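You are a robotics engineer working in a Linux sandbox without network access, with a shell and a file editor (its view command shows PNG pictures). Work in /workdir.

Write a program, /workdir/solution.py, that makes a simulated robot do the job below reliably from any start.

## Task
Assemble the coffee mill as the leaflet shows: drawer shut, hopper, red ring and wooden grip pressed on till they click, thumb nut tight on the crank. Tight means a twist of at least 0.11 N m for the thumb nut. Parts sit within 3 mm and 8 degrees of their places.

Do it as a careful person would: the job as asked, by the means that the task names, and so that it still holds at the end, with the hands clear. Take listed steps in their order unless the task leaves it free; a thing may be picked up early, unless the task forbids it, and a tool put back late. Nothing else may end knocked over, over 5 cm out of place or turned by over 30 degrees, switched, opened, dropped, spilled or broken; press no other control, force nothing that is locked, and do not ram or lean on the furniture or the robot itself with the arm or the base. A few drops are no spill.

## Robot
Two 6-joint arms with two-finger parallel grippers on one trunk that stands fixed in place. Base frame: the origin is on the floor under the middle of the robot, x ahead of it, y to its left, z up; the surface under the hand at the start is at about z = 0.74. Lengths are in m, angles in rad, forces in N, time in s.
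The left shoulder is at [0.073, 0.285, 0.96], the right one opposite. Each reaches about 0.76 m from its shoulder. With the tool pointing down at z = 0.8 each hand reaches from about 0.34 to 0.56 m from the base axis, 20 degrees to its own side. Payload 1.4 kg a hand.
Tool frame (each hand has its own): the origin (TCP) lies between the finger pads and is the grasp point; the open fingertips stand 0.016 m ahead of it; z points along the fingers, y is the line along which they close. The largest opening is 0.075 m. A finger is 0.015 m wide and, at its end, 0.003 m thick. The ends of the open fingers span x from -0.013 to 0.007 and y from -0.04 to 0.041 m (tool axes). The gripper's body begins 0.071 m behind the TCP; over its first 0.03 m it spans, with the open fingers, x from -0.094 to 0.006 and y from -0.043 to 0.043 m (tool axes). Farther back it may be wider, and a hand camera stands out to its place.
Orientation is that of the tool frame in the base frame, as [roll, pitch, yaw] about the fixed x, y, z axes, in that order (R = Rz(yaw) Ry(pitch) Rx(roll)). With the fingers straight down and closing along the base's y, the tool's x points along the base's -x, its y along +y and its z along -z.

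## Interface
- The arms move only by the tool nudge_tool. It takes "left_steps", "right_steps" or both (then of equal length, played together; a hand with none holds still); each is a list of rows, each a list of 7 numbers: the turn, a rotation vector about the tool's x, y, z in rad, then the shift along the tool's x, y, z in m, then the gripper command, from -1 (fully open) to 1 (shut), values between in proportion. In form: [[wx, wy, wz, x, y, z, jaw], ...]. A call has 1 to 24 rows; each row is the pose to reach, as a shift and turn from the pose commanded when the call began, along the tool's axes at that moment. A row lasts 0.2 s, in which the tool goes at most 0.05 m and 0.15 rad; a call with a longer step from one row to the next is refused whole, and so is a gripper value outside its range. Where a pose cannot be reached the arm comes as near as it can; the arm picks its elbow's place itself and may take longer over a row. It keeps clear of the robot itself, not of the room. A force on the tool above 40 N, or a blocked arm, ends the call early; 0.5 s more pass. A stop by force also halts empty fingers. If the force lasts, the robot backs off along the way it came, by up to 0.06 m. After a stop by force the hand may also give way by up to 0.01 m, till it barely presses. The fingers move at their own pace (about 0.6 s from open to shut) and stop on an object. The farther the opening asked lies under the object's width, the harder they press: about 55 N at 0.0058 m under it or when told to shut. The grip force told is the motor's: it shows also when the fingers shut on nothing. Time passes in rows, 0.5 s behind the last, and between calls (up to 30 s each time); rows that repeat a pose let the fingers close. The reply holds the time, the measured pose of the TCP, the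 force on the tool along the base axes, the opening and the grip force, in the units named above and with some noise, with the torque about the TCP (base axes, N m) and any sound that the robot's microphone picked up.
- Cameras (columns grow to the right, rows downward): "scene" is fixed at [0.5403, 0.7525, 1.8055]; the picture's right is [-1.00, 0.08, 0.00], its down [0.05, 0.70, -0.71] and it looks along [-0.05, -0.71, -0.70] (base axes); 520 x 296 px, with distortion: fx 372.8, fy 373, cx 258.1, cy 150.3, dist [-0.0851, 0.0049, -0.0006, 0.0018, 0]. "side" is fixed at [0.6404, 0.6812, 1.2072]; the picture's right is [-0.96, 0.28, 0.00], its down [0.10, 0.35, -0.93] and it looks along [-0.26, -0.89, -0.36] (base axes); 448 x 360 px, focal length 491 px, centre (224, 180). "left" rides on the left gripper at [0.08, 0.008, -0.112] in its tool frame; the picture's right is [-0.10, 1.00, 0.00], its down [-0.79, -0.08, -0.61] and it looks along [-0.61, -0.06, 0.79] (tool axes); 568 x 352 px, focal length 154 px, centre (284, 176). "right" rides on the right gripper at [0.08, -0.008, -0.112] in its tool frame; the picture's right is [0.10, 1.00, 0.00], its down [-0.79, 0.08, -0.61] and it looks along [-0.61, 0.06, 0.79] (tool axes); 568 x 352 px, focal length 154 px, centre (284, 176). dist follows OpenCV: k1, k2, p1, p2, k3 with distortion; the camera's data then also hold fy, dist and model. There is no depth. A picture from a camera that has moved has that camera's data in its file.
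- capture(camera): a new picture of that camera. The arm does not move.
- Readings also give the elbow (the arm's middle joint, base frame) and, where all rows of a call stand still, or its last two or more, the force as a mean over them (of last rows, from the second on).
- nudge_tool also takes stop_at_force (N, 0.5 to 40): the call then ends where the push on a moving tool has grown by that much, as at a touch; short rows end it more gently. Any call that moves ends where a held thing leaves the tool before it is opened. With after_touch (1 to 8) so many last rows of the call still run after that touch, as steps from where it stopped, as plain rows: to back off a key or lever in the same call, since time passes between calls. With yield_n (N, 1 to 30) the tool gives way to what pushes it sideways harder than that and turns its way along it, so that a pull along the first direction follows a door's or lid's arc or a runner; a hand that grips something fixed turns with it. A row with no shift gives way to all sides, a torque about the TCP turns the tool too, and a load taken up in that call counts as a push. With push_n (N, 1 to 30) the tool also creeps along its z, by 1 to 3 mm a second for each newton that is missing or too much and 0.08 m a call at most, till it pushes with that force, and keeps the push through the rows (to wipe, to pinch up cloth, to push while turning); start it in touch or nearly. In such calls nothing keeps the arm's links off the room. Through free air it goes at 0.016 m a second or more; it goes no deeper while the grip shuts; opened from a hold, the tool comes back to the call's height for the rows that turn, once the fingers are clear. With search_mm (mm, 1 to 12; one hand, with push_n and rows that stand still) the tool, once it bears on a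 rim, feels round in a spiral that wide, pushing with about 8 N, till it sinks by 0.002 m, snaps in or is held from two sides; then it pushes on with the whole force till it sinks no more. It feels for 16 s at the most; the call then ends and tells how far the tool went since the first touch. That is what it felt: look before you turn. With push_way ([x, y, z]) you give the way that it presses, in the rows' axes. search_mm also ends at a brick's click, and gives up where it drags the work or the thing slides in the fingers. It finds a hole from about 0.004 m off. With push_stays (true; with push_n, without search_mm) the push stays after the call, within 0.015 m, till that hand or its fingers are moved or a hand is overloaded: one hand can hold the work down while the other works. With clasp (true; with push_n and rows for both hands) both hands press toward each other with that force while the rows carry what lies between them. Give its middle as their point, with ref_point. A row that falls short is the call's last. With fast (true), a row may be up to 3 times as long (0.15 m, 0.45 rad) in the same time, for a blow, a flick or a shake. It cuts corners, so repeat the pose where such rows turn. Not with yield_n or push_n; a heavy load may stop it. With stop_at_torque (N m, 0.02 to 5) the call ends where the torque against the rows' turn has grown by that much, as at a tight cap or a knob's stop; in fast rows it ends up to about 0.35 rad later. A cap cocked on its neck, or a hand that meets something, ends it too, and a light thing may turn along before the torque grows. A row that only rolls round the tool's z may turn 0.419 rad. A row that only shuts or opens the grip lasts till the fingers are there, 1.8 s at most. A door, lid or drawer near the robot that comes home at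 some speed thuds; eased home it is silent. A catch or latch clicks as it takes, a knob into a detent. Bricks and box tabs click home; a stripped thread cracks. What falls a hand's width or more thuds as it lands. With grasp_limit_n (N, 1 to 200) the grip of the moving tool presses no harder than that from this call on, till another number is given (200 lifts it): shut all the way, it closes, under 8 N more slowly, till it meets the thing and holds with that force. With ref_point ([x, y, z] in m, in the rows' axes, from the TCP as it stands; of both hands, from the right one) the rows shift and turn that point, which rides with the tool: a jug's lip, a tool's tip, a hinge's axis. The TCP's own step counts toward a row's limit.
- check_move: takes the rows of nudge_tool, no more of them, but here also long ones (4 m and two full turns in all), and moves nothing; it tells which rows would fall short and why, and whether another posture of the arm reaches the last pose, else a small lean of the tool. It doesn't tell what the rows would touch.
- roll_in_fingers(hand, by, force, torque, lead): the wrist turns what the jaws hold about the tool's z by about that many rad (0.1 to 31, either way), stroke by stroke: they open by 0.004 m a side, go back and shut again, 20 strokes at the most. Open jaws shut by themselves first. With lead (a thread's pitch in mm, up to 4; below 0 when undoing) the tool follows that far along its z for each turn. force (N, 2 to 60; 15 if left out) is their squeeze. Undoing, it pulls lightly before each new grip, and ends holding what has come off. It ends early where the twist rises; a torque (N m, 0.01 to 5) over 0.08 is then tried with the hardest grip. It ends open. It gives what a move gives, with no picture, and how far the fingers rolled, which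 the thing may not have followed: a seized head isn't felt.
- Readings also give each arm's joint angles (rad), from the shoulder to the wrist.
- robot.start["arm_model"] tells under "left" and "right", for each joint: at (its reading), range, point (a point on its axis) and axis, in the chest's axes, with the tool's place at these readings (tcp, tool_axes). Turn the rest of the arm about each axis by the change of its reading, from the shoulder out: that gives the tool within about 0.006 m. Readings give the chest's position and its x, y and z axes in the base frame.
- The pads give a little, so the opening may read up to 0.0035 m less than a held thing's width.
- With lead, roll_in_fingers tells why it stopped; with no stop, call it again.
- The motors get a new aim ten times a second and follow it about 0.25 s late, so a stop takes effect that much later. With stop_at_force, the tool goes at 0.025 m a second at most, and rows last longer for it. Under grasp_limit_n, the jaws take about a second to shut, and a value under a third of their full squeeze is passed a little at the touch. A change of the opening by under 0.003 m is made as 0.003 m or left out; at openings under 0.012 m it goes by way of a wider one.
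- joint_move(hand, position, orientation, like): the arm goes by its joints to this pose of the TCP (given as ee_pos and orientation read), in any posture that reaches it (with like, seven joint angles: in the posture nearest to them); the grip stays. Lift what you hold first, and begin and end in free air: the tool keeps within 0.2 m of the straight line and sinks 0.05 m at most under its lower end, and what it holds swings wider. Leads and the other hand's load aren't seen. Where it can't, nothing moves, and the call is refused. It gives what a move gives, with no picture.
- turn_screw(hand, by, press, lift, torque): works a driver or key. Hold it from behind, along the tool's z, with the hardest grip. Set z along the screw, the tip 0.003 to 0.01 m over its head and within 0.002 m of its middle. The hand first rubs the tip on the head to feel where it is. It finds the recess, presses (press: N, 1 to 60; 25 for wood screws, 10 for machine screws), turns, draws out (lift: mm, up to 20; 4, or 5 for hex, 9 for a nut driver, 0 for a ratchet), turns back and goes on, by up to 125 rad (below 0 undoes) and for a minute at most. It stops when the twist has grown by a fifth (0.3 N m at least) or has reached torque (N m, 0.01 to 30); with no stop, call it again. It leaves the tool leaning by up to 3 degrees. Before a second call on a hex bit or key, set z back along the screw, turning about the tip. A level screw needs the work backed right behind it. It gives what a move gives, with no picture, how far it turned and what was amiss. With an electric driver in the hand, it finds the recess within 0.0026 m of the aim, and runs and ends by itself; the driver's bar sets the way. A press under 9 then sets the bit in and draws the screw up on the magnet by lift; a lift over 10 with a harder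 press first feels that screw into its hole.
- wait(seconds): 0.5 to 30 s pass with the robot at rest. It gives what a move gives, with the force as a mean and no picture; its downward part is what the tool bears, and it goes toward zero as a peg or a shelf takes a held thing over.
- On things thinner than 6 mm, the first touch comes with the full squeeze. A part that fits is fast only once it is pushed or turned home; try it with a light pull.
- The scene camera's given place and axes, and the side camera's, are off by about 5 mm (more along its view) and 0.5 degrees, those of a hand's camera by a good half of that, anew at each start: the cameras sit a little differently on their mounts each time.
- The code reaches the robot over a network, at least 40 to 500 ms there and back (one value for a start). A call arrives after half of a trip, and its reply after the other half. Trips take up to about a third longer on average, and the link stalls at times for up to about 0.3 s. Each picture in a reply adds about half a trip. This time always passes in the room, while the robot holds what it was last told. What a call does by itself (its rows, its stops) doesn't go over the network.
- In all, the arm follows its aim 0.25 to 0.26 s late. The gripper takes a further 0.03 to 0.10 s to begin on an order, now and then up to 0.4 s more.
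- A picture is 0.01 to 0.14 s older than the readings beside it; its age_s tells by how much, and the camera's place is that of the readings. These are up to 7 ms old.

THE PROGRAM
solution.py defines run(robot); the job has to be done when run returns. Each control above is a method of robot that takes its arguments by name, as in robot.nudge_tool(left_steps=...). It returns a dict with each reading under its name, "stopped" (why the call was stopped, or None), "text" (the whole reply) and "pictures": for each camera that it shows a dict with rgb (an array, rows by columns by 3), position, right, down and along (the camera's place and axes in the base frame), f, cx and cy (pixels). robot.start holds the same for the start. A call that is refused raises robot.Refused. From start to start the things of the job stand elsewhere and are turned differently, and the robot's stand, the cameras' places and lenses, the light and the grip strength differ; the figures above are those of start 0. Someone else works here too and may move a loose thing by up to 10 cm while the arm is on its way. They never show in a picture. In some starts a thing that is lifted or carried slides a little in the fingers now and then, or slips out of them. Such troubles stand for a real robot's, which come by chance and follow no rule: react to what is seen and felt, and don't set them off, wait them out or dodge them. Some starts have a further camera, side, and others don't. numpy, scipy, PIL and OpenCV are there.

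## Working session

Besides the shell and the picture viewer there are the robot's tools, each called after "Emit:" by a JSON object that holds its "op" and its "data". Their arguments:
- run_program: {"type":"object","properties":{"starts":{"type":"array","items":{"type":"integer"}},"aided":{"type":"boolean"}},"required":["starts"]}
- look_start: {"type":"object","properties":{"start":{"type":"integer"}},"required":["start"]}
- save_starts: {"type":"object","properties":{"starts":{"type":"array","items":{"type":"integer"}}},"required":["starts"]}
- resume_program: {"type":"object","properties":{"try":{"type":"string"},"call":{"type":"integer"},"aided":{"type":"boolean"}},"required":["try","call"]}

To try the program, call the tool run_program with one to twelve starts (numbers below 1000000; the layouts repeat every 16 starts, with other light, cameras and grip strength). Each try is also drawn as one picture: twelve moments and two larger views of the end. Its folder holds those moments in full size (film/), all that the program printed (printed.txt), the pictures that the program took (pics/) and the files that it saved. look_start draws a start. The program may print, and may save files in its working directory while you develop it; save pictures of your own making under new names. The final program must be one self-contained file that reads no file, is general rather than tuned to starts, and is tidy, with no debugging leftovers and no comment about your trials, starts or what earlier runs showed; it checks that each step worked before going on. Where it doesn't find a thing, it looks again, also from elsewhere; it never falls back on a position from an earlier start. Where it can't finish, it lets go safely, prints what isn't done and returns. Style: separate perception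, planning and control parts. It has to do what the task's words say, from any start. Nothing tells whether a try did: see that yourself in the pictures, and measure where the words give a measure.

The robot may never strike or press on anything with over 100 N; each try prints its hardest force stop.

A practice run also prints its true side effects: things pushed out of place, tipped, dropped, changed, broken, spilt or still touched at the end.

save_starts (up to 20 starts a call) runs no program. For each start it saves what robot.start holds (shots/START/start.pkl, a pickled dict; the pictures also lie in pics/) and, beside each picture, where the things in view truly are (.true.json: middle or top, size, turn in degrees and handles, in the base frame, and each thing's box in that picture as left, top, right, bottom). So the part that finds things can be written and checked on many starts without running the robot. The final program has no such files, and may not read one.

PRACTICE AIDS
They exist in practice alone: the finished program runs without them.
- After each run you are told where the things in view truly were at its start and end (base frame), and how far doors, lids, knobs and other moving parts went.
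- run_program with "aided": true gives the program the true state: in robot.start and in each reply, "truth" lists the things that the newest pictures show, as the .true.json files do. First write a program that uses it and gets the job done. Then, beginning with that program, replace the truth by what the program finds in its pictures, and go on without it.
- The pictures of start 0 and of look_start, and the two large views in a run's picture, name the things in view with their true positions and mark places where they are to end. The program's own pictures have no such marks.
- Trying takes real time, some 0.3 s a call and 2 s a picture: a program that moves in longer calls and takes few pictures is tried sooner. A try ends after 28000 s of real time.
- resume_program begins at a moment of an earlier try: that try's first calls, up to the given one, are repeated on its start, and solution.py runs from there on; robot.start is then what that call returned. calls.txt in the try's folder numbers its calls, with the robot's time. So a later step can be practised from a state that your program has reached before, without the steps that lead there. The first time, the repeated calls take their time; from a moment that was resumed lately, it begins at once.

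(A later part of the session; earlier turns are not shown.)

```bash
cd /workdir && cat src/e_planning.py
```

```text
# ======================================================================================
# Planning: grasps
# ======================================================================================

# Where a part may be held (mm, degrees). The fingertips go up to `bite` beyond the point and stay above
# `floor`. The part can be fitted to the mill if the tool's tilt is under `fitting_tilt`, else only carried.
# With `rim`, the hand is rolled a quarter turn and pinches the near side of a rim of that radius.
# Fingers that close ASKEW on flat sides turn the part into line with them. SIDEWAYS tilts are for toppled parts.
TILTS, SIDEWAYS = np.r_[-66:42:6, 42:54:2, 54:67:3], np.r_[-140:-66:6, 72:147:6]
Grip = namedtuple("Grip", "point floor headings width opening cost fitting_tilt bite tilts rim", defaults=(0, 14, TILTS, 0))
ALL_ROUND = np.arange(0, 360, 15)
ALONG_X, ALONG_Y, ASKEW = (0, 180), (90, 270), (15, 30, 150, 165, 195, 210, 330, 345)
ABOUT_X, NEAR_X, NEAR_Y = (ALL_ROUND[np.abs(wrap(ALL_ROUND - way, 180)) < span] for way, span in ((0, 20), (0, 65), (90, 65)))
GRIPS = {
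    "box": [Grip((0, 0, 91), 86, NEAR_X, 54.8, 75, 0)],
    "drawer": [*(Grip((x, -35.2, 33), 22, ALONG_X, 11.6, 30, 0, 40) for x in (-17, 17)),
               *(Grip((x, y, 34), 18, ALONG_Y, 4, 26, cost) for x in (-30, 30) for y, cost in ((5, 0.3), (48, 0.8))),
               *(Grip((x, 57.5, 34), 18, ALONG_X, 4, 26, 0.7) for x in (-15, 15)),
               *(Grip((x, -36.9, 43), 41.2, ways, 8.2, 34, 2) for x in (-31, 31) for ways in (ALONG_X, ASKEW))],
    "burr": [Grip((0, 0, 16.5), 12, NEAR_X, 37.6, 58, 0, 55), Grip((0, 0, 17.5), 12, ALL_ROUND, 37.6, 58, 1, 0, 4),
             Grip((0, 0, 11), 0, ALONG_X, 37.6, 58, 2, 0, 4, SIDEWAYS)],
    "shaft": [Grip((0, 0, 84), 60, ALL_ROUND, 8, 32, 0, 65),
              Grip((0, 0, 58), -99, ALONG_X, 8, 24, 0.5, 70, 4.5, np.r_[TILTS, SIDEWAYS]),
              Grip((0, 0, 58), -99, (-10, 10, 170, 190), 8, 20, 1.5, 0, 4, np.r_[TILTS, SIDEWAYS])],
    "hopper": [Grip((0, 0, 55), 42, ALONG_X, 17.4, 38, 0, 35), Grip((0, 0, 55), 42, ASKEW, 17.4, 38, 0.5),
               Grip((-21, 0, 55), 46, (0,), 9.4, 28, 1), Grip((21, 0, 55), 46, (180,), 9.4, 28, 1),
               Grip((0, 0, 48.5), 30, NEAR_Y, 4, 26, 2, 0, 11, np.arange(30, 53, 3), 42.3)],
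    "ring": [Grip((0, 0, 7), 2, ALL_ROUND, 29, 50, 0, 35, 10), Grip((0, 0, 10), 2, ALL_ROUND, 29, 50, 1, 0, 4),
             Grip((0, 0, 7), -99, ABOUT_X, 29, 44, 1.5, 0, 4, SIDEWAYS)],
    "crank": [Grip((0, 0, 6), 2, ALONG_X, 18.6, 40, 0.3, 40), Grip((20, 0, 7), 2, ALONG_X, 11.4, 34, 0, 40),
              Grip((35, 0, 7), 2, ASKEW, 11.4, 38, 0.6)],
    "nut": [Grip((0, 0, 7), 2.5, ALL_ROUND, 23.4, 44, 0, 1, 9), Grip((0, 0, 9), 2.5, ALL_ROUND, 23.4, 44, 1, 0, 4),
            Grip((0, 0, 7), -99, ABOUT_X, 23.4, 38, 1.5, 0, 4, SIDEWAYS)],
    "grip": [Grip((0, 0, 26), 14, ALL_ROUND, 29.8, 50, 0, 35, 11), Grip((0, 0, 26), 14, ALL_ROUND, 29.8, 50, 1, 0, 5),
             Grip((0, 0, 26), -99, ABOUT_X, 29.8, 44, 1.5, 0, 5, SIDEWAYS)],
}
Grasp = namedtuple("Grasp", "approach tool width opening cost fits")

# The outermost corners of one half of the shut hand, and the part of the opening by which each moves out.
HAND_CORNERS = np.array([*((x * MM, y * MM, z * MM, 0.5) for z, *xs, _, y in FINGER_SECTIONS[::4] for x in xs),
                         (-0.1, 0.05, -0.062, 0), (0.006, 0.05, -0.062, 0), (0.113, 0.025, -0.11, 0)])


def grasps_of(name):
    """Tool poses in the part's frame, before and after the fingers close, at which the open hand clears the part."""
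    found = []
    for grip in GRIPS[name]:
        heading, tilt, roll = np.multiply(grid(grip.headings, grip.tilts, [-90, 90] if grip.rim else [0]), DEG)
        depth = grip.point[2] - grip.floor - 5.5 * np.abs(np.sin(tilt))
        overlap = np.clip(depth / np.maximum(np.cos(tilt), 0.1), 4, grip.bite)
        lift = np.maximum(overlap * np.cos(tilt) - depth, 0)
        R = tool_axes(0 * tilt, tilt) @ rot_z(roll)
        hand = pose(R, (np.outer(lift, UP) - (16 - overlap)[:, None] * R[..., 2] - [grip.rim, 0, 0]) * MM)
        approach, tool = (pose(rot_z(turn), np.array(grip.point) * MM) @ hand
                          for turn in (heading, heading - wrap(heading, np.pi) * (grip.headings is ASKEW)))
        cost = grip.cost + 20 * (tilt - tilt.min()) ** 2 * (grip.rim > 0)
        found.append([approach, tool, *np.outer([grip.width * MM, grip.opening * MM], np.ones(len(R))), cost,
                      np.abs(tilt) < grip.fitting_tilt * DEG])
    grasps = Grasp(*map(np.concatenate, zip(*found)))
    clear = gaps(hand_shapes(grasps.approach, grasps.opening), [(SHAPES[name], np.eye(4))], 3 * MM) > 1.4 * MM
    return Grasp(*(a[clear] for a in grasps))


# ======================================================================================
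# Planning: transfers, paths and viewpoints
# ======================================================================================

class Setback(Exception):
    """A step didn't go as planned."""


class NoWay(Setback):
    """No plan was found."""


Transfer = namedtuple("Transfer", "cost hand grasp goal")
LEAST_ROOM, TRAVEL_GAP, HOLD_GAP = 0.09, 30 * MM, 5 * MM
LIFT, RAKE_WAY, RIGHTING_TURN, DEAD_END = 40 * MM, 70 * MM, 68 * DEG, 10.0
REST = np.array([-0.1, 0.0, 1.7, 1.15, np.pi / 2, 0.0])
BACK_OFF, ON_NUT = shift([0, 0, -40 * MM]), shift([0, 0, 10 * MM])
BETWEEN_ARMS = np.array([0.42, 0.0])
DRAWER_MOUTH = shift(np.array([0, -135, 11]) * MM)
BOX_ROOM, DRAWER_ROOM = Shape(block(78, 78, (-9, 99), TABLE)), Shape(block(54, (-205, 0), (-9, 99), TABLE))


def rooms_against(name):
    """The spaces round the box that this thing has to stay out of."""
    return [BOX_ROOM] if name == "drawer" else [BOX_ROOM, DRAWER_ROOM]


def raised(T, height):
    return shift(np.multiply.outer(height, UP)) @ T


def within_limits(q, room=LEAST_ROOM):
    return np.clip(q, JOINT_LOW + room, JOINT_HIGH - room)


def joint_line(hand, start, end, step):
    """Joint vectors after `start` up to `end`, between which no part of the hand goes much over `step`."""
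    T = forward(hand, np.linspace(start, end, 9))
    way = norm(np.diff(apply(T, np.array([[0, 0, 0], [0.1, 0, -0.13], [-0.1, 0, -0.1]])), axis=0)).max() * 8
    return np.linspace(start, end, int(way / step) + 2)[1:]


class Planner:
    """Chooses how to move, from what the world is believed to be."""

    def __init__(self, world):
        self.world = world
        self.random = np.random.default_rng(0)
        self.grasps = {name: grasps_of(name) for name in GRIPS}
        self.ways_barred = Counter()

    def clearance(self, hand, q, opening, without=(), load=None, other_arm=True, keep_clear=()):
        """For a stack of joint readings: how near the arm and its load come to anything."""
        world = self.world
        moving = world.arm_shapes(hand, q, opening)[:-1]
        if load:
            moving.append((SHAPES[load], moving[2][1] @ inv(world.tool(hand)) @ world.pose(load)))
        fixed = world.thing_bodies([*without, *(world.group(load) if load else [])]) + [(TRUNK, np.eye(4)), *keep_clear]
        gap = gaps(moving, fixed + (world.arm_bodies(OTHER[hand]) if other_arm else []), TRAVEL_GAP)
        heights = [(T[:, 2, :3] @ shape.corners.T).min(1) + T[:, 2, 3] - TABLE_Z for shape, T in moving]
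        return np.min([gap, *heights[2 if without else 0:]], axis=0)

    def reach_costs(self, name, hand, tools, rise, steepness=1.0):
        """For tool poses by place and grasp: how awkward it is for the arm to hold the part there and `rise` above."""
        grasps = self.grasps[name]
        q, above = (self.world.joints_for(hand, T) for T in (tools, raised(tools, rise)))
        room = np.minimum(joint_room(q), joint_room(above))
        tilt = np.arctan2(-tools[..., 2, 0], -tools[..., 2, 2])
        cost = 2 * steepness * (tilt - 0.2) ** 2 + 0.15 * q[..., 5] ** 2 + 4 * np.maximum(0.25 - room, 0) + grasps.cost
        along_x, along_y, along_z, height = np.moveaxis(tools[..., 2, :], -1, 0)
        slopes = np.stack([along_x, -np.abs(along_y), along_z, -np.abs(along_y) * grasps.opening], -1)
        over_table = height + (slopes @ HAND_CORNERS.T).min(-1) > TABLE_Z + 0.7 * MM
        return np.where((room > LEAST_ROOM) & over_table, cost, np.inf)

    def crowding_costs(self, name, hand, tools, rise, costs, touching=()):
        """Adds to these costs for how near the hand comes to other things."""
        costs, ignored = costs.copy(), [*self.world.group(name), *touching]
        place, grasp = np.nonzero(np.isfinite(costs))
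        if len(place):
            tools, opening = tools[place, grasp], self.grasps[name].opening[grasp]
            _, first, same = np.unique(tools.reshape(-1, 16).round(4) + 0.0, True, True, axis=0)
            gap = np.min([self.clearance(hand, self.world.joints_for(hand, raised(tools[first], height)), opening[first],
                                         ignored, other_arm=False) for height in (0, rise)], axis=0)
            costs[place, grasp] += np.where(gap > HOLD_GAP, 2 * (1 - gap / TRAVEL_GAP) ** 3, np.inf)[same.ravel()]
        return costs

    def holding(self, name, places):
        return places[:, None] @ self.grasps[name].tool

    def fitting_costs(self, name, places, rise, touching=(), hands=HANDS):
        tools, costs = self.holding(name, places), {}
        for hand in HANDS:
            reach = np.where(self.grasps[name].fits & (hand in hands), self.reach_costs(name, hand, tools, rise, 3), np.inf)
            costs[hand] = self.crowding_costs(name, hand, tools, rise, reach, touching)
        return costs

    def pick_costs(self, name):
        """By hand and grasp. For a part that is held already, only the present grasp counts."""
        world, grasps, holder = self.world, self.grasps[name], self.world.holder(name)
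        if holder:
            miss = np.abs((world.pose(name) @ grasps.tool - world.tool(holder)) * [1, 1, 1, 50]).sum((1, 2)) + 0.3 * grasps.cost
            return {hand: np.where((miss == miss.min()) & (hand == holder), 0, np.inf)[None] for hand in HANDS}
        tools = (world.pose(name) @ grasps.approach)[None]
        return {hand: self.crowding_costs(name, hand, tools, LIFT, self.reach_costs(name, hand, tools, LIFT, 0.3))
                + self.ways_barred[name, hand] for hand in HANDS}

    def discourage(self, name, grasp):
        """Makes a grasp that has failed, and its neighbours, dearer."""
        grasps = self.grasps[name]
        grasps.cost[np.abs((grasps.approach - grasp.approach) * [1, 1, 1, 30]).max((1, 2)) < 0.15] += 1

    def best_of(self, name, goals, costs):
        """The cheapest transfer from tables of costs by hand, goal and grasp."""
        hand = min(costs, key=lambda h: costs[h].min())
        goal, grasp = np.unravel_index(costs[hand].argmin(), costs[hand].shape)
        return Transfer(costs[hand].min(), hand, Grasp(*(a[grasp] for a in self.grasps[name])), goals[goal])

    def transfer(self, name, goals, goal_costs):
        """The best way to take the part straight to one of the goals."""
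        pick = self.pick_costs(name)
        return self.best_of(name, goals, {hand: pick[hand] + goal_costs[hand] for hand in HANDS})

    def free_spots(self, name, rest, keep_clear):
        """Places on the table with room for the part in this resting pose, and their costs."""
        world, shape = self.world, SHAPES[name]
        x, y, yaw = grid(np.arange(0.24, 0.56, 0.03), np.arange(-0.54, 0.55, 0.03), ALL_ROUND[::2] * DEG)
        spots = pose(rot_z(yaw), np.c_[x, y, np.full(len(x), TABLE_Z)])[self.random.permutation(len(x))[:1200]]
        rolls = lean_of(rest) > 0.1
        spots = spots[world.on_table(apply(spots @ rest, shape.corners * (2.5 if rolls else 1)))]
        gap = gaps([(shape, spots @ rest)], [*world.thing_bodies([name]), *keep_clear], 60 * MM)
        spots, gap = spots[gap > 30 * MM][:160], gap[gap > 30 * MM][:160]
        if not len(spots):
            raise NoWay("no free spot for the " + name)
        return spots, 20 * (60 * MM - gap) + 1.5 * norm(spots[:, :3, 3] - world.pose(name)[:3, 3])

    def by_way_of(self, name, drops, rests, extra, onward):
        """The best transfer to one of the `drops`; its cost includes taking the part on from where it then rests."""
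        pick, some = self.pick_costs(name), np.arange(len(drops))
        for closely in (False, True):
            leave, take = {}, {}
            for hand, (costs, places) in itertools.product(HANDS, ((leave, drops), (take, rests))):
                tools = self.holding(name, places[some])
                costs[hand] = self.reach_costs(name, hand, tools, LIFT, 0.5) + (pick if costs is leave else onward)[hand]
                if closely:
                    costs[hand] = self.crowding_costs(name, hand, tools, LIFT, costs[hand])
            later = np.min([take[hand].min(1) for hand in HANDS], axis=0)
            later = np.minimum(later, DEAD_END + 10 * norm(rests[some, :2, 3] - BETWEEN_ARMS)) + extra[some]
            totals = {hand: leave[hand] + later[:, None] for hand in HANDS}
            if not closely:
                some = np.min([cost.min(1) for cost in totals.values()], axis=0).argsort()[:12]
        return self.best_of(name, drops[some], totals)

    def stopover(self, name, goal_costs=None, keep_clear=()):
        """The best way to a free spot of the table. A toppled part is set on its edge, from where it tips upright."""
        lean, spin = lean_of(self.world.pose(name)), spin_of(self.world.pose(name))
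        onward, plans = {hand: goal_costs[hand].min(0) if goal_costs else 0 for hand in HANDS}, []
        if name != "shaft":
            spots, extra = self.free_spots(name, resting(name), keep_clear)
            drops = spots @ resting(name, max(lean - RIGHTING_TURN, 0), spin)
            plans.append(self.by_way_of(name, drops, spots @ resting(name, 0, spin), extra, onward))
            onward = {hand: 5 + self.reach_costs(name, hand, self.holding(name, drops[:60]), LIFT, 0.5).min(0)
                      for hand in HANDS if lean > np.pi / 4}
        if onward:
            lying = resting(name, TOPPLED[name], spin)
            spots, extra = self.free_spots(name, lying, keep_clear)
            plans.append(self.by_way_of(name, spots @ lying, spots @ lying, extra + len(plans), onward))
        return min(plans, key=lambda plan: plan.cost)

    def rake(self, name):
        """The hand, and two tool poses, for drawing a thing away with shut fingers from where it can't be gripped."""
        world, shape, place, plans = self.world, SHAPES[name], self.world.pose(name), []
        middle, top = apply(place, shape.middle)[:2], apply(place, shape.corners)[:, 2].max() - TABLE_Z
        for hand in HANDS:
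            heading, tilt, roll, beyond, height = grid(
                bearing(hand, middle) + ALL_ROUND[::2] * DEG, np.arange(0, 67, 11) * DEG, np.array([-90, 0, 90]) * DEG,
                np.arange(0, shape.radius + 0.025, 4 * MM), np.array([0.25, 0.5, 0.75, 1]) * top + 3 * MM)
            away, R = rot_z(heading)[..., 0], tool_axes(heading, tilt) @ rot_z(roll)
            start = pose(R, [*middle, TABLE_Z] + beyond[:, None] * away + np.outer(height, UP) - 16 * MM * R[..., 2])

            def touches(tools):
                return gaps(hand_shapes(tools, 0.0), [(shape, place)], MM) < MM

            some = np.flatnonzero(joint_room(world.joints_for(hand, start)) > LEAST_ROOM)
            some = some[world.on_table(np.r_[middle, 0] - 2 * RAKE_WAY * away[some, None])]
            some = some[~(touches(start[some]) | touches(raised(start[some], LIFT / 2)))]
            some = some[touches(shift(-6 * MM * away[some] - 2 * MM * UP) @ start[some])]
            drawn = shift(-RAKE_WAY * away[some])
            hindered = gaps([(shape, shift(-part * RAKE_WAY * away[some]) @ place) for part in (0.3, 0.6, 1)],
                            world.thing_bodies([name]), 20 * MM).clip(0)
            cost = (height[some] / top + 0.3 * tilt[some] ** 2 - 100 * hindered
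                    + 10 * np.abs(norm((drawn @ place)[:, :2, 3] - ARM_BASE[hand][:2]) - 0.38))
            best = cost.argsort()[:200]
            start, end = start[some[best]], drawn[best] @ start[some[best]]
            if len(best):
                cost = cost[best] + self.ease(hand, [raised(start, LIFT), start, end, raised(end, LIFT)], 0.0, [name])
                plans.append((cost.min(), hand, start[cost.argmin()], end[cost.argmin()]))
        if not any(np.isfinite(plan[0]) for plan in plans):
            raise NoWay("the %s is out of reach" % name)
        return min(plans, key=lambda plan: plan[0])[1:]

    def site(self):
        """Where to stand the box so that both hands reach it from above, and what lies in the way there."""
        world = self.world
        x, y, yaw = grid([0.3, 0.32, 0.34, 0.36], np.arange(-3, 4) * 0.025, ALL_ROUND * DEG)
        sites = pose(rot_z(yaw), np.c_[x, y, np.full(len(x), TABLE_Z)])
        sites = sites[world.on_table(apply(sites, SHAPES["box"].corners)) & ((sites @ DRAWER_MOUTH)[:, 0, 3] > 0.26)]
        reach = np.sort([norm(sites[:, :2, 3] - ARM_BASE[hand][:2]) for hand in HANDS], axis=0)
        in_way = {name: gaps([(room, sites) for room in rooms_against(name)], [(SHAPES[name], world.pose(name))], MM) <= 0
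                  for name in SHAPES if name in world.known - {"box"}}
        extra = (60 * np.maximum(reach[0] - 0.38, 0) + 15 * np.maximum(reach[1] - 0.385, 0)
                 + sum(np.where(blocks, 1 if name in GRIPS else np.inf, 0) for name, blocks in in_way.items()))
        pick, tools = self.pick_costs("box"), self.holding("box", sites)
        costs = {hand: pick[hand] + self.reach_costs("box", hand, tools, LIFT, 0) + extra[:, None] for hand in HANDS}
        best = np.min(list(costs.values()), axis=(0, 2)).argsort()[:30]
        drawer = np.min(list(self.fitting_costs("drawer", sites[best] @ DRAWER_MOUTH, LIFT, GRIPS).values()), axis=(0, 2))
        plan = self.best_of("box", sites[best], {hand: costs[hand][best] + drawer[:, None] for hand in HANDS})
        index = np.abs(sites - plan.goal).sum((1, 2)).argmin()
        return plan, [name for name in in_way if in_way[name][index]]

    def path(self, hand, goal, load=None):
        """Joint waypoints to the goal that keep well clear of everything."""
        start, opening = self.world.links[hand].q, self.world.opening[hand]
        ends = np.array([start, goal])
        tips = forward(hand, ends)
        end_gaps = self.clearance(hand, ends, opening, load=load)
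        nodes = [start, goal]
        for q, T in zip(ends, tips):
            inward = -rot_z(bearing(hand, T[:3, 3]))[:, 0]
            nodes += [within_limits(inverse(hand, shift(up * UP + back * inward) @ T), 0.12)
                      for up, back in ((.03, 0), (.06, 0), (.1, 0), (.15, 0), (.22, 0), (.03, .07), (.1, .1), (.22, .1))]
            nodes += [np.r_[q[0], REST[1:]], np.r_[q[0], REST[1:] - [0.1, 0.2, 0, 0, 0]]]
        nodes = np.array(nodes)
        places = forward(hand, nodes)[:, :3, 3]
        lengths = norm(places[:, None] - places) + 0.1 * norm(nodes[:, None] - nodes) + 0.01

        def is_free(i, j, margin):
            q = joint_line(hand, nodes[i], nodes[j], 15 * MM)
            ways = norm(forward(hand, q)[:, None, :3, 3] - tips[:, :3, 3])
            needed = np.minimum((end_gaps - 0.3 * np.abs(end_gaps) - MM + 0.25 * ways).min(1), margin)
            return (self.clearance(hand, q, opening, load=load) >= needed).all()

        for margin in (0.95 * TRAVEL_GAP, 0.5 * TRAVEL_GAP):
            edges, checked = lengths.copy(), {}
            while True:
                came_from = dijkstra(edges, indices=1, return_predecessors=True)[1]
                if came_from[0] < 0:
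                    break
                route = [0]
                while route[-1] != 1:
                    route.append(came_from[route[-1]])
                for i, j in zip(route, route[1:]):
                    if (i, j) not in checked:
                        checked[i, j] = is_free(i, j, margin)
                    if not checked[i, j]:
                        edges[i, j] = edges[j, i] = 0
                        break
                else:
                    return nodes[route[1:]]
        raise NoWay("no free path for the %s arm" % hand)

    def viewpoint(self, hand, target, names, slope, across=None, keep_clear=()):
        """Joints from which the hand's camera sees `target` from about `slope` above, crosswise to `across`."""
        world = self.world
        toward = bearing(hand, target)
        azimuth, rise, distance, aside, tilt = grid(toward + np.arange(-80, 81, 20) * DEG, slope + np.arange(-1, 3) * 0.2,
                                                    [.15, .18, .22, .27, .34, .45], np.arange(-40, 41, 20) * DEG,
                                                    np.arange(10, 75, 12) * DEG)
        sight = tool_axes(azimuth, np.pi / 2 - rise)[..., 2]
        R, eye = tool_axes(azimuth + aside, tilt), target - distance[:, None] * sight
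        tools = pose(R, eye - R @ world.mounts[hand][:3, 3])
        q = world.joints_for(hand, tools)
        x, y, z = (sight[:, None] @ R @ world.mounts[hand][:3, :3])[:, 0].T
        cost = distance * (6 + 4 * z) + 1.5 * np.abs(rise - slope) + 0.1 * norm(q - REST)
        if across is not None:
            cost += 1.5 * np.cos(azimuth - across) ** 2
        usable = np.flatnonzero((joint_room(q) > 0.15) & (np.abs(x) < 1.1 * z) & (y > -0.7 * z) & (y < 0.5 * z))
        usable = usable[cost[usable].argsort()]
        marks = target + 14 * MM * np.r_[np.eye(3), -np.eye(3)[:2]]
        others = world.thing_bodies(names) + world.arm_bodies(OTHER[hand])[2:]
        for batch in batches(usable, 60):
            for k in batch[self.clearance(hand, q[batch], FULL_OPENING, keep_clear=keep_clear) >= TRAVEL_GAP]:
                depth = cast(others + hand_shapes(tools[k], FULL_OPENING)[:3], eye[k], unit(marks - eye[k]))[0]
                if (depth > norm(marks - eye[k])).all():
                    return q[k]
        raise NoWay("no viewpoint for the %s camera" % hand)

    def ease(self, hand, tools, opening, touching, other_arm=False):
        """For stacks of tool poses that the hand goes through in turn: the cost of their tightness."""
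        q = self.world.joints_for(hand, np.array(tools))
        room, gap = joint_room(q).min(0), np.zeros(q.shape[1])
        if (room > LEAST_ROOM).any():
            gap[room > LEAST_ROOM] = np.min([self.clearance(hand, row[room > LEAST_ROOM], opening, touching, other_arm=other_arm)
                                             for row in q], axis=0)
        return np.where(gap > HOLD_GAP, 10 * np.maximum(0.16 - room, 0) + 100 * np.maximum(12 * MM - gap, 0), np.inf)

    def backstop(self, hand, hub):
        """The tool pose at which the flat, shut fingers lie across the path of the crank's end, or None."""
        direction, tilt = grid(-SIDE[hand] * np.arange(0, 121, 15) * DEG, np.arange(62, 79, 4) * DEG)
        R = tool_axes(direction + np.pi - SIDE[hand] * 20 * DEG, tilt) @ rot_z(SIDE[hand] * np.pi / 2)
        tools = pose(R, hub + CRANK_LENGTH * MM * rot_z(direction)[..., 0]) @ shift([0, 0, 4 * MM])
        cost = self.ease(hand, [tools, raised(tools, LIFT)], 4 * MM, ["nut"]) - 0.1 * tilt
        return tools[cost.argmin()] if np.isfinite(cost.min()) else None

    def pinch(self, hand, middle):
        """The tool pose at which the flat fingers close on the wooden grip from above and on the crank from below."""
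        inward = np.arctan2(*(self.world.pose("crank")[:3, 3] - middle)[1::-1])
        aside, tilt, roll = np.multiply(grid(np.arange(-75, 76, 15), np.arange(62, 81, 3), [-90, 90]), DEG)
        tools = pose(tool_axes(inward + aside, tilt) @ rot_z(roll), middle) @ shift([4 * MM, 0, -MM])
        cost = self.ease(hand, [tools, tools @ BACK_OFF], FULL_OPENING, ["grip", "crank"])
        if np.isinf(cost.min()):
            raise NoWay("the crank's end is out of reach")
        return tools[(cost + 10 * (tilt - 76 * DEG) ** 2 + 0.3 * aside ** 2).argmin()]

    def nut_hold(self, hand):
        """A tool pose that holds the nut astride the crank, leaning away from the other hand."""
        aside, tilt = np.multiply(grid(np.arange(-26, 1, 4), np.arange(18, 40, 3)), DEG)
        middle, heading = apply(self.world.pose("nut"), [0, 0, 6 * MM]), yaw_of(self.world.pose("crank")) + aside
        start, end = (pose(tool_axes(heading + turn, tilt), middle) @ inv(ON_NUT) for turn in (0, 30 * DEG))
        cost = self.ease(hand, [start, end, raised(start, LIFT)], 46 * MM, ["ring", "nut", "crank", "hopper"], True)
        if np.isinf(cost.min()):
            raise NoWay("the nut is out of reach")
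        return start[(cost + (aside + 10 * DEG) ** 2 + (tilt - 24 * DEG) ** 2).argmin()]

    def reaches_over(self, hand, point):
        return joint_room(self.world.joints_for(hand, pose(tool_axes(bearing(hand, point), 0.0), point))) > LEAST_ROOM

    def poke(self, box, point):
        """The hand, and its axes, that best pushes along the box's y at this point with the flat of its fingers."""
        heading, tilt = grid(yaw_of(box) + np.array([0, np.pi]), np.arange(-24, 37, 6) * DEG)
        R = tool_axes(heading, tilt)
        tools = [pose(R, point + box[:3, :3] @ way) for way in ((0, -HOLD_GAP, 0), (0, -0.065, 0), (0, -0.065, 0.05))]
        costs = {hand: self.ease(hand, tools, 0.0, ["drawer"]) + tilt ** 2
                 + 0.2 * norm(self.world.joints_for(hand, tools[2]) - self.world.links[hand].q) for hand in HANDS}
        hand = min(HANDS, key=lambda h: costs[h].min())
        if np.isinf(costs[hand].min()):
            raise NoWay("the drawer's knob is out of reach")
        return hand, R[costs[hand].argmin()]
```

```bash
cd /workdir && cat src/b_shapes.py src/d_finding.py
```

```text
# ======================================================================================
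# Geometry: the things and the hands (origin in the middle of the foot, z up)
# ======================================================================================

CRANK_LENGTH = 70.1
SHAPES = {
    "box": Shape(
        block(63.7, 63.7, (0.5, 9.8), WALNUT, 2.3),
        block((-54, -33.2), 54, (9.8, 72), CHERRY, 0.5),
        block((33.2, 54), 54, (9.8, 72), CHERRY, 0.5),
        block(33.2, 54, (50.3, 72), CHERRY),
        block(33.2, (45, 54), (9.8, 50.3), CHERRY),
        block(58, 58, (72, 84.4), LID, 2.3),
        Lathe([(19.9, 84.4), (27.4, 84.4), (27.4, 95.9), (19.9, 95.9)], IRON, slot=11)),
    "drawer": Shape(
        block((-31.7, -28.3), (-32.8, 59.2), (0, 39.6), BEECH, 0.5),
        block((28.3, 31.7), (-32.8, 59.2), (0, 39.6), BEECH, 0.5),
        block(28.3, (55.5, 59.2), (0, 39.6), BEECH, 0.5),
        block(28.3, (-32.8, -29.4), (0, 39.6), BEECH, 0.5),
        block(28.3, (-29.4, 55.5), (0, 4.5), BEECH),
        block(38.3, (-41, -32.8), (0.3, 45.4), WALNUT, 1),
        Lathe([(0, -59.8), (7.3, -59.8), (8.6, -57.5), (8.6, -52.4), (3.7, -48.9), (3.7, -41), (0, -41)],
              BRASS, (0, 0, 24.9), rot_x(-np.pi / 2))),
    "burr": Shape(
        Lathe([(13.6, 0.5), (18.8, 0.5), (18.8, 19.9), (13.6, 19.9)], STEEL),
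        Lathe([(0, 0.5), (13.6, 0.5), (13.6, 19.9), (12.5, 1), (0, 1)], IRON),
        block((-25.6, -18), 3.9, (0.5, 9.6), STEEL),
        block((18, 25.6), 3.9, (0.5, 9.6), STEEL)),
    "shaft": Shape(
        drum(3.9, (0, 19.2), STEEL),
        Lathe([(0, 19.2), (12.2, 19.2), (4.9, 46.1), (0, 46.1)], IRON),
        drum(3.9, (46.1, 99.8), STEEL),
        block(2.6, 2.6, (99.8, 110.5), STEEL),
        Lathe([(0, 110.5), (2.2, 110.5), (2.2, 121.5), (1.5, 123.4), (0, 123.4)], STEEL)),
    "stand": Shape(block(27.3, 27.3, (0.5, 24.1), WALNUT, 2.3)),
    "hopper": Shape(
        Lathe([(0, 0.5), (30.7, 0.5), (29.6, 20.6), (45.8, 51.5), (42.6, 52.6), (14, 24), (0, 24)], BRASS),
        block(44.5, 4.6, (51.8, 56.2), IRON),
        drum(8.8, (48, 61.1), IRON)),
    "ring": Shape(Lathe([(4.3, 0.3), (14.9, 0.3), (14.9, 13), (4.3, 13)], RED)),
    "crank": Shape(
        drum(9, (0.3, 10), IRON),
        drum(7.8, (0.3, 10), IRON, (CRANK_LENGTH, 0, 0)),
        block((0, CRANK_LENGTH), 5.6, (3.7, 8.6), IRON),
        drum(2.9, (10, 23.5), STEEL, (CRANK_LENGTH, 0, 0))),
    "nut": Shape(Lathe([(0, 0.3), (11.8, 0.3), (11.8, 11.6), (9.9, 16.5), (5, 18.6), (0, 19)], BRASS)),
    "grip": Shape(Lathe([(0, 0.3), (10.8, 0.3), (10.8, 15.7), (14.8, 24), (13.9, 31), (6, 36.3), (0, 36)], CHERRY)),
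}
WEIGHT = {"box": 8.6, "drawer": 0.6, "burr": 0.8, "shaft": 0.7, "hopper": 1.5, "ring": 0.1, "crank": 0.5, "nut": 0.4,
          "grip": 0.1}
TOPPLED = {"shaft": 95.6 * DEG, "hopper": 73.5 * DEG, "grip": 80.5 * DEG, "ring": 90 * DEG, "nut": 90 * DEG,
           "burr": 90 * DEG}
ROUND, TWO_ENDED = ("shaft", "ring", "nut", "grip"), ("burr", "hopper")
SHAFT_IN_STAND = shift([0, 0, 5 * MM])


def resting(name, lean=0.0, spin=0.0):
    """The pose in which a thing rests on a plane, with its middle over the origin."""
    shape, R = SHAPES[name], rot_y(lean)
    return pose(R @ rot_z(spin), -np.r_[(R @ shape.middle)[:2], (shape.corners @ R[2]).min() if lean else 0])


def settled(name, T):
    """The pose that a thing takes when it is let go on the table at T."""
    lean = TOPPLED[name] if lean_of(T) > np.pi / 4 else 0.0
    R = rot_exp(unit(np.cross(UP, T[:3, 2])) * (lean - lean_of(T))) @ T[:3, :3]
    return pose(R, [*T[:2, 3], TABLE_Z + resting(name, lean)[2, 3]])


# The leaflet leans back from its lower edge. Its pictures: to the right and up from the middle of that edge.
LEAFLET_SLOPE = rot_x(62 * DEG)
LEAFLET = Shape(Hull([(x, y, z) for x in (-215, 215) for y, z in ((-5, 0), (140, 272), (195, 0))], TABLE))
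LEAFLET_PICTURES = [[(-153, 220), (-52, 219), (49, 206), (149, 209)], [(-150, 122), (-50, 111), (51, 120), (157, 104)],
                    [(-176, 25), (-23, 38), (124, 49)]]

# Cross-sections of a finger: z, then x of its front and back, then y of its inside and outside.
FINGER_SECTIONS = [(16, 5.5, -3, 0.4, 3.1), (0, 5.9, -13.7, -0.4, 5.3), (-20, 7.4, -31.3, 0.8, 9.6),
                   (-42, 6.7, -48.8, 1.7, 19.8), (-58, 8.3, -76, 2.3, 24.3)]


def finger_shape(side):
    rims = [[(x, side * y, z) for x in (front, back) for y in ys] for z, front, back, *ys in FINGER_SECTIONS]
    return Shape(*[Hull(a + b, FINGER) for a, b in zip(rims, rims[1:])],
                 block((-93, 7), (side * 3, side * 24), (-70, -57), ROBOT))


FINGERS = {side: finger_shape(side) for side in (-1, 1)}
PALM = Shape(block((-96, 2), 46, (-94, -66), ROBOT), drum(33, (-200, -94), ROBOT, (-44, 0, 0)),
             block((-92, -70), 20, (-115, -94), ROBOT))
HAND_CAMERA = Shape(block((-15, 85), 14, (-134, -122), ROBOT), block((80, 109), 22, (-143, -114), ROBOT))
WRIST_MOTORS = Shape(block((-35, 108), 40, (-35, 90), ROBOT))
LIMB = Shape(drum(45, (-40, 295), ROBOT))
TRUNK = Shape(block((-100, 150), 430, (810, 900), ROBOT), drum(35, (900, 1500), ROBOT),
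              drum(55, (900, 1010), ROBOT, (60, 300, 0)), drum(55, (900, 1010), ROBOT, (60, -300, 0)))


def hand_shapes(tool, opening):
    """Both fingers, the palm and the camera, for one or many tool poses."""
    half = np.multiply.outer(opening, [0, 0.5, 0])
    return [(shape, tool @ shift(side * half)) for side, shape in FINGERS.items()] + [(PALM, tool), (HAND_CAMERA, tool)]



# ======================================================================================
# Perception: finding things by their colours
# ======================================================================================

Find = namedtuple("Find", "score pose")
SEARCH_YAWS = {"box": range(0, 90, 10), "drawer": range(0, 360, 15), "hopper": range(0, 180, 15),
               "stand": range(0, 90, 15), "crank": range(0, 360, 12), "burr": range(0, 180, 15)}
PATCH_STEPS, DRAWING = np.arange(-30, 31) / 14, np.s_[12:-12, 12:-12]


def disc(radius):
    return cv2.getStructuringElement(cv2.MORPH_ELLIPSE, (2 * radius + 1,) * 2)


def correlate(image, pattern):
    return cv2.matchTemplate(image.astype(np.float32), pattern.astype(np.float32), cv2.TM_CCORR)


class Patch:
    """The piece of a view round one spot, to be compared with drawings of a thing."""

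    def __init__(self, view, centre, radius, others):
        self.eye, self.centre = view.pose[:3, 3], centre
        axes = limb_pose(self.eye, centre)[:3, :2]
        self.points = centre + radius * np.stack(np.meshgrid(PATCH_STEPS, PATCH_STEPS), -1) @ axes.T
        cell = norm(np.diff(view.project(self.points[30, 30:32]), axis=0))[0] + 1e-6
        self.blur = np.hypot(0.7, min(0.7 / cell, 3))
        self.free = view.shows(self.points, others)
        self.worth = self.free[20:41, 20:41].mean() ** 2 * min(cell, 1.5)
        self.seen = colour_code(cv2.GaussianBlur(view.tints_at(self.points), (0, 0), 0.7)) * self.free[..., None]

    def compare(self, bodies):
        """How much of the colours these bodies explain (1: all, 0: no more than the bare table), and after what shift."""
        rays = unit(self.points[DRAWING] - self.eye)
        material = cast(bodies, self.eye, rays.reshape(-1, 3))[1].reshape(rays.shape[:2])
        drawn = colour_code(cv2.GaussianBlur(TINT[material], (0, 0), self.blur))
        near = cv2.dilate((material != TABLE).astype(np.uint8), disc(4))
        power = (drawn ** 2).sum(-1)
        gain = 2 * correlate(self.seen, drawn) - correlate((self.seen ** 2).sum(-1), near)
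        scores = gain / (0.85 * correlate(self.free, power) + 0.15 * power.sum() + 1e-6)
        row, column = np.unravel_index(scores.argmax(), scores.shape)
        ray = self.points[row + 18, column + 18] - self.eye
        return scores.max(), self.eye + ray * (self.centre[2] - self.eye[2]) / min(ray[2], -1e-3) - self.centre


class Finder:
    """Finds the table, the leaflet and things whose place isn't known."""

    def __init__(self, world):
        self.world = world

    def votes(self, views, height):
        """For each cell over the table: in how many views it is bare, and in how many something unknown is there."""
        points, bare, taken = TABLE_GRID + height * UP, 0, 0
        for view in views:
            shown, plain = view.shows(points, self.world.thing_bodies()), is_bare(view.tints_at(points))
            bare, taken = bare + (shown & plain), taken + (shown & ~plain)
        return bare, taken

    def map_table(self, views):
        bare, taken = self.votes(views, 0)
        _, labels = cv2.connectedComponents(cv2.morphologyEx((bare > taken).astype(np.uint8), cv2.MORPH_OPEN, disc(3)))
        top = np.pad(labels == np.bincount(labels[labels > 0], minlength=2).argmax(), 40).astype(np.uint8)
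        self.world.table = cv2.erode(cv2.dilate(top, disc(30)), disc(33))[40:-40, 40:-40] > 0

    def find_leaflet(self, views):
        """Looks for the place at which its pictures are dark and the gaps between them light."""
        rows = [np.array(row) for row in LEAFLET_PICTURES]
        marks = np.vstack(rows + [(row[1:] + row[:-1]) / 2 + [0, 12] for row in rows])
        signs = np.where(np.arange(len(marks)) < sum(map(len, rows)), 1, -1.5)
        marks = np.c_[marks, np.zeros(len(marks))] * MM @ LEAFLET_SLOPE.T

        def best_of(direction, distance, turn):
            places = pose(rot_z(direction)) @ pose(rot_z(turn - np.pi / 2), np.outer(distance, [1, 0, 0]) + TABLE_Z * UP)
            scores = np.zeros(len(places))
            for some in batches(np.arange(len(places)), 20000):
                for view in views:
                    tints = view.tints_at(apply(places[some], marks))
                    scores[some] += np.clip(2.5 * (0.9 - tints[..., 2]), 0, 1) @ signs
            k = scores.argmax()
            return scores[k], places[k], (direction[k], distance[k], turn[k])

        found = best_of(*grid(np.arange(-1.3, 1.3, 0.025), np.arange(0.5, 1, 0.02), np.arange(-0.6, 0.61, 0.1)))[2]
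        fine = np.linspace(-1, 1, 11)
        score, place, _ = best_of(*grid(*(at + span * fine for at, span in zip(found, (0.03, 0.03, 0.12)))))
        self.world.fixtures = [Body(LEAFLET, place, None)] if score > 3 * len(views) else []

    def spots(self, views):
        """The middles of unknown things on the table, and how thick each is."""
        bare, taken = self.votes(views, 8 * MM)
        thickness = cv2.distanceTransform((taken > 1.5 * bare).astype(np.uint8), cv2.DIST_L2, 5)
        thickness = cv2.GaussianBlur(thickness, (0, 0), 1.5)
        in_reach = np.min([norm(TABLE_GRID[..., :2] - ARM_BASE[hand][:2]) for hand in HANDS], axis=0) < 0.82
        peaks = (thickness >= cv2.dilate(thickness, disc(4))) & (thickness > 0.3) & self.world.table & in_reach
        return TABLE_GRID[peaks], thickness[peaks] * CELL

    def weigh(self, name, views, poses):
        """The best of these poses for a thing and its riders, shifted to where the best views show it."""
        world, shape = self.world, SHAPES[name]
        group = world.group(name)
        riders = [(SHAPES[other], inv(world.pose(name)) @ world.pose(other)) for other in group]
        centre = apply(poses, shape.middle[None]).mean((0, 1))
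        patches = [Patch(view, centre, shape.radius, world.thing_bodies(group)) for view in views]
        patches = sorted([p for p in patches if p.worth > 0.03], key=lambda p: -p.worth)[:4]
        if not patches:
            return Find(np.nan, poses[0])
        worth = np.array([p.worth for p in patches])
        results = [[p.compare([(s, T @ on) for s, on in riders]) for p in patches] for T in poses]
        scores = np.array([[max(score, -0.5) for score, _ in row] for row in results]) @ worth / worth.sum()
        best = scores.argmax()
        return Find(scores[best], shift(np.median([way for _, way in results[best]], axis=0)) @ poses[best])

    def search(self, name, views, lean=0.0):
        """The likeliest poses of a thing that rests on the table with this lean, the best first."""
        shape = SHAPES[name]
        yaws = np.array(range(0, 360, 15) if lean else SEARCH_YAWS.get(name, [0])) * DEG
        rests = [resting(name, lean, spin * DEG) for spin in (range(0, 180, 45) if lean and name in TWO_ENDED else [0])]

        def best_at(spot, yaws, rests):
            return self.weigh(name, views, np.vstack([pose(rot_z(yaws), [*spot[:2], TABLE_Z]) @ rest for rest in rests]))

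        def ranked(finds):
            return sorted([find for find in finds if find.score > 0], key=lambda find: -find.score)

        rough = ranked(best_at(spot, yaws[::2], rests[:1]) for spot, thickness in zip(*self.spots(views))
                       if 0.25 * shape.half[:2].min() < thickness + 2 * MM < 1.3 * shape.radius)
        return ranked(best_at(apply(find.pose, shape.middle), yaws, rests) for find in rough[:3])

    def best_turn(self, name, views, turns, axis):
        """Of these turns about an axis through the thing's origin: the pose in which its outline is best seen."""
        world, group = self.world, self.world.group(name)
        start, others = world.pose(name), world.thing_bodies(group)
        poses, scores = [twisted(start, np.r_[0, 0, 0, turn * axis]) for turn in turns], np.zeros(len(turns))
        for (k, T), view in itertools.product(enumerate(poses), views):
            bodies = [Body(SHAPES[part], T @ inv(start) @ world.pose(part), None) for part in group]
            line = outline(view, bodies + others + view.robot, range(len(group)))
            if len(line.pixels):
                offset, clarity = find_edges(view, line, np.full(len(line.pixels), 2.5))
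                scores[k] += (clarity / (1 + (offset / 2) ** 2) - 0.25).sum()
        return poses[(scores + 0.5 * (np.roll(scores, 1) + np.roll(scores, -1))).argmax()]

    def quarter_turn(self, views):
        """The turn that the box's pose needs for its front to be the side with the dark opening."""
        box, turns = self.world.pose("box"), pose(rot_z(np.arange(4) * np.pi / 2))
        marks = np.array([(-15, -54.5, 42), (0, -54.5, 42), (15, -54.5, 42), (-44, -54.5, 36), (44, -54.5, 36)]) * MM
        points, darkness = apply(box @ turns, marks), np.zeros(4)
        for view in views:
            faced = -((box @ turns)[:, :3, 1] * unit(view.pose[:3, 3] - points[:, 1])).sum(1) > 0.35
            faced &= view.shows(points, self.world.thing_bodies(["box"])).all(1)
            light = np.log(view.tints_at(points)[..., 0] + 0.05)
            darkness += faced * (light[:, 3:].min(1) - light[:, :3].mean(1) - 0.15)
        return turns[darkness.argmax()]


# ======================================================================================
# Perception: looking
# ======================================================================================

HARDLY_SEEN, SURELY_SEEN = 0.4, 0.7
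POSSIBLE, LIKELY, PLAIN, CERTAIN = 0.45, 0.6, 0.7, 0.8
LANDMARKS, SMALL_THINGS = ("box", "hopper", "drawer"), ("stand", "ring", "nut", "grip", "crank", "burr", "shaft")


class Lookout:
    """Takes pictures and keeps the belief in step with them."""

    def __init__(self, robot, world):
        self.robot, self.world, self.finder = robot, world, Finder(world)
        self.fixed_cameras = [name for name in world.cameras if name not in HANDS]
        self.matches = {}

    def shoot(self, *cameras):
        return [View(name, self.robot.capture(camera=name)["pictures"][name], self.world.readings) for name in cameras]

    def look(self, *cameras):
        """Follows the known things in new pictures, also if they have slid a little, and forgets those that are gone."""
        world, views = self.world, self.shoot(*cameras)
        before = world.save()
        self.matches = world.follow(views)
        for name in SHAPES:
            if self.matches.get(name, 1) < SURELY_SEEN and (world.holder(name) or name in world.loose()):
                unmoved = world.save()
                world.restore(before)
                world.loosen(name, spread(3, 4, 5, 5) if world.holder(name) else spread(6, 0, 0, 6))
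                loosened, matches = world.save(), world.follow(views)
                if matches.get(name, 0) > max(self.matches[name] + 0.12, 0.6):
                    before, self.matches = loosened, matches
                else:
                    world.restore(unmoved)
        for name in world.loose():
            if self.matches.get(name, 1) < HARDLY_SEEN and self.is_gone(name, views):
                world.forget(name)
        return views

    def near_views(self, name, views):
        """The views that show the thing's place large and free, the largest first."""
        world, shape = self.world, SHAPES[name]
        centre, others = apply(world.pose(name), shape.middle[None]), world.thing_bodies(world.group(name))
        marks = apply(world.pose(name), shape.feelers)
        sizes = {view: view.focal[0] * shape.radius / norm(view.pose[:3, 3] - centre[0]) for view in views
                 if view.covers(view.project(centre), 20)[0] and view.shows(marks, others).mean() > 0.5}
        return dict(sorted(sizes.items(), key=lambda item: -item[1]))

    def is_gone(self, name, views):
        if max(self.near_views(name, views).values(), default=0) < 11:
            return False
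        place = self.world.pose(name)
        find = self.finder.weigh(name, views, place[None])
        return self.matches[name] < 0.2 or find.score < 0.25 or norm(find.pose[:3, 3] - place[:3, 3]) > 6 * MM

    def mend_spin(self, name, views):
        """Lugs and bridge are small marks on round things: tries all the ways in which they may point."""
        if name in TWO_ENDED and views:
            place = self.world.pose(name)
            best = self.finder.best_turn(name, views, np.arange(-90, 90, 6) * DEG, place[:3, 2])
            if norm(difference(best, place)[3:]) > 15 * DEG:
                self.world.things[name].value = best
                self.world.loosen(name, np.r_[0, 0, 0, 5 * DEG * np.abs(place[:3, 2])])
                self.review(views)

    def review(self, views):
        """Fits the belief to earlier pictures; tells how well each thing matched in most of them."""
        now, matches = self.world.readings, {}
        for view in views:
            self.world.take_readings(view.readings)
            for name, match in self.world.follow([view]).items():
                matches.setdefault(name, []).append(match)
        self.world.take_readings(now)
        return {name: np.median(values) for name, values in matches.items()}

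    def take_stock(self, views):
        """First bearings. The big things are found in single pictures; they bring the cameras into line for the rest."""
        world, finder = self.world, self.finder
        world.put("shaft", SHAFT_IN_STAND, spread(0.5, 0.3, 0.7, 3), world.things["stand"])
        world.forget("stand")
        self.review(views)
        finder.map_table(views)
        for name in LANDMARKS:
            best, source = Find(POSSIBLE, None), None
            for view in views:
                for find in finder.search(name, [view])[:1] if best.score < CERTAIN else []:
                    best, source = (find, view) if find.score > best.score else (best, source)
            if source:
                world.put(name, best.pose, spread(8, 0.1, 0.02, 8))
                if self.review([source] + views).get(name, 0) < WELL_SEEN:
                    world.forget(name)
        finder.find_leaflet(views)
        finder.map_table(views)
        self.face_box(views)
        self.locate(views, LIKELY, upright=True)

    def face_box(self, views):
        if "box" in self.world.known:
            self.world.things["box"].value = self.world.pose("box") @ self.finder.quarter_turn(views)

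    def locate(self, views, least, upright=False):
        """Looks for the missing things in these pictures."""
        world = self.world
        for name in LANDMARKS + SMALL_THINGS:
            if name in world.missing():
                leans = [0] if upright or name not in TOPPLED else [0, TOPPLED[name]]
                finds = [find for lean in leans for find in self.finder.search(name, views, lean)]
                unfound = world.save()
                best, belief = least, unfound
                for find in sorted(finds, key=lambda find: -find.score)[:4]:
                    if (find.score + 1) / 2 > best:
                        score = self.try_find(name, views, find)
                        best, belief = (score, world.save()) if score > best else (best, belief)
                        world.restore(unfound)
                world.restore(belief)

    def try_find(self, name, views, find):
        """Believes the thing to be where its colours are; tells how well colours and outline agree with that."""
        world, place, lean = self.world, find.pose, lean_of(find.pose)
        if name in ("box", "stand"):
            turn = yaw_of(world.pose(name)) - yaw_of(place)
            place = place @ pose(rot_z(turn - wrap(turn, np.pi / 2)))
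        world.put(name, place, spread(5, 0.1 + lean / 2, 0.02 + 4 * lean, 8))
        near = list(self.near_views(name, views))[:5]
        self.review(near[::-1])
        self.mend_spin(name, near[:2])
        match = self.review(near[:3]).get(name, find.score)
        return (find.score + match) / 2 - 0.05 * (lean > 0.1) if match > HARDLY_SEEN else 0
```

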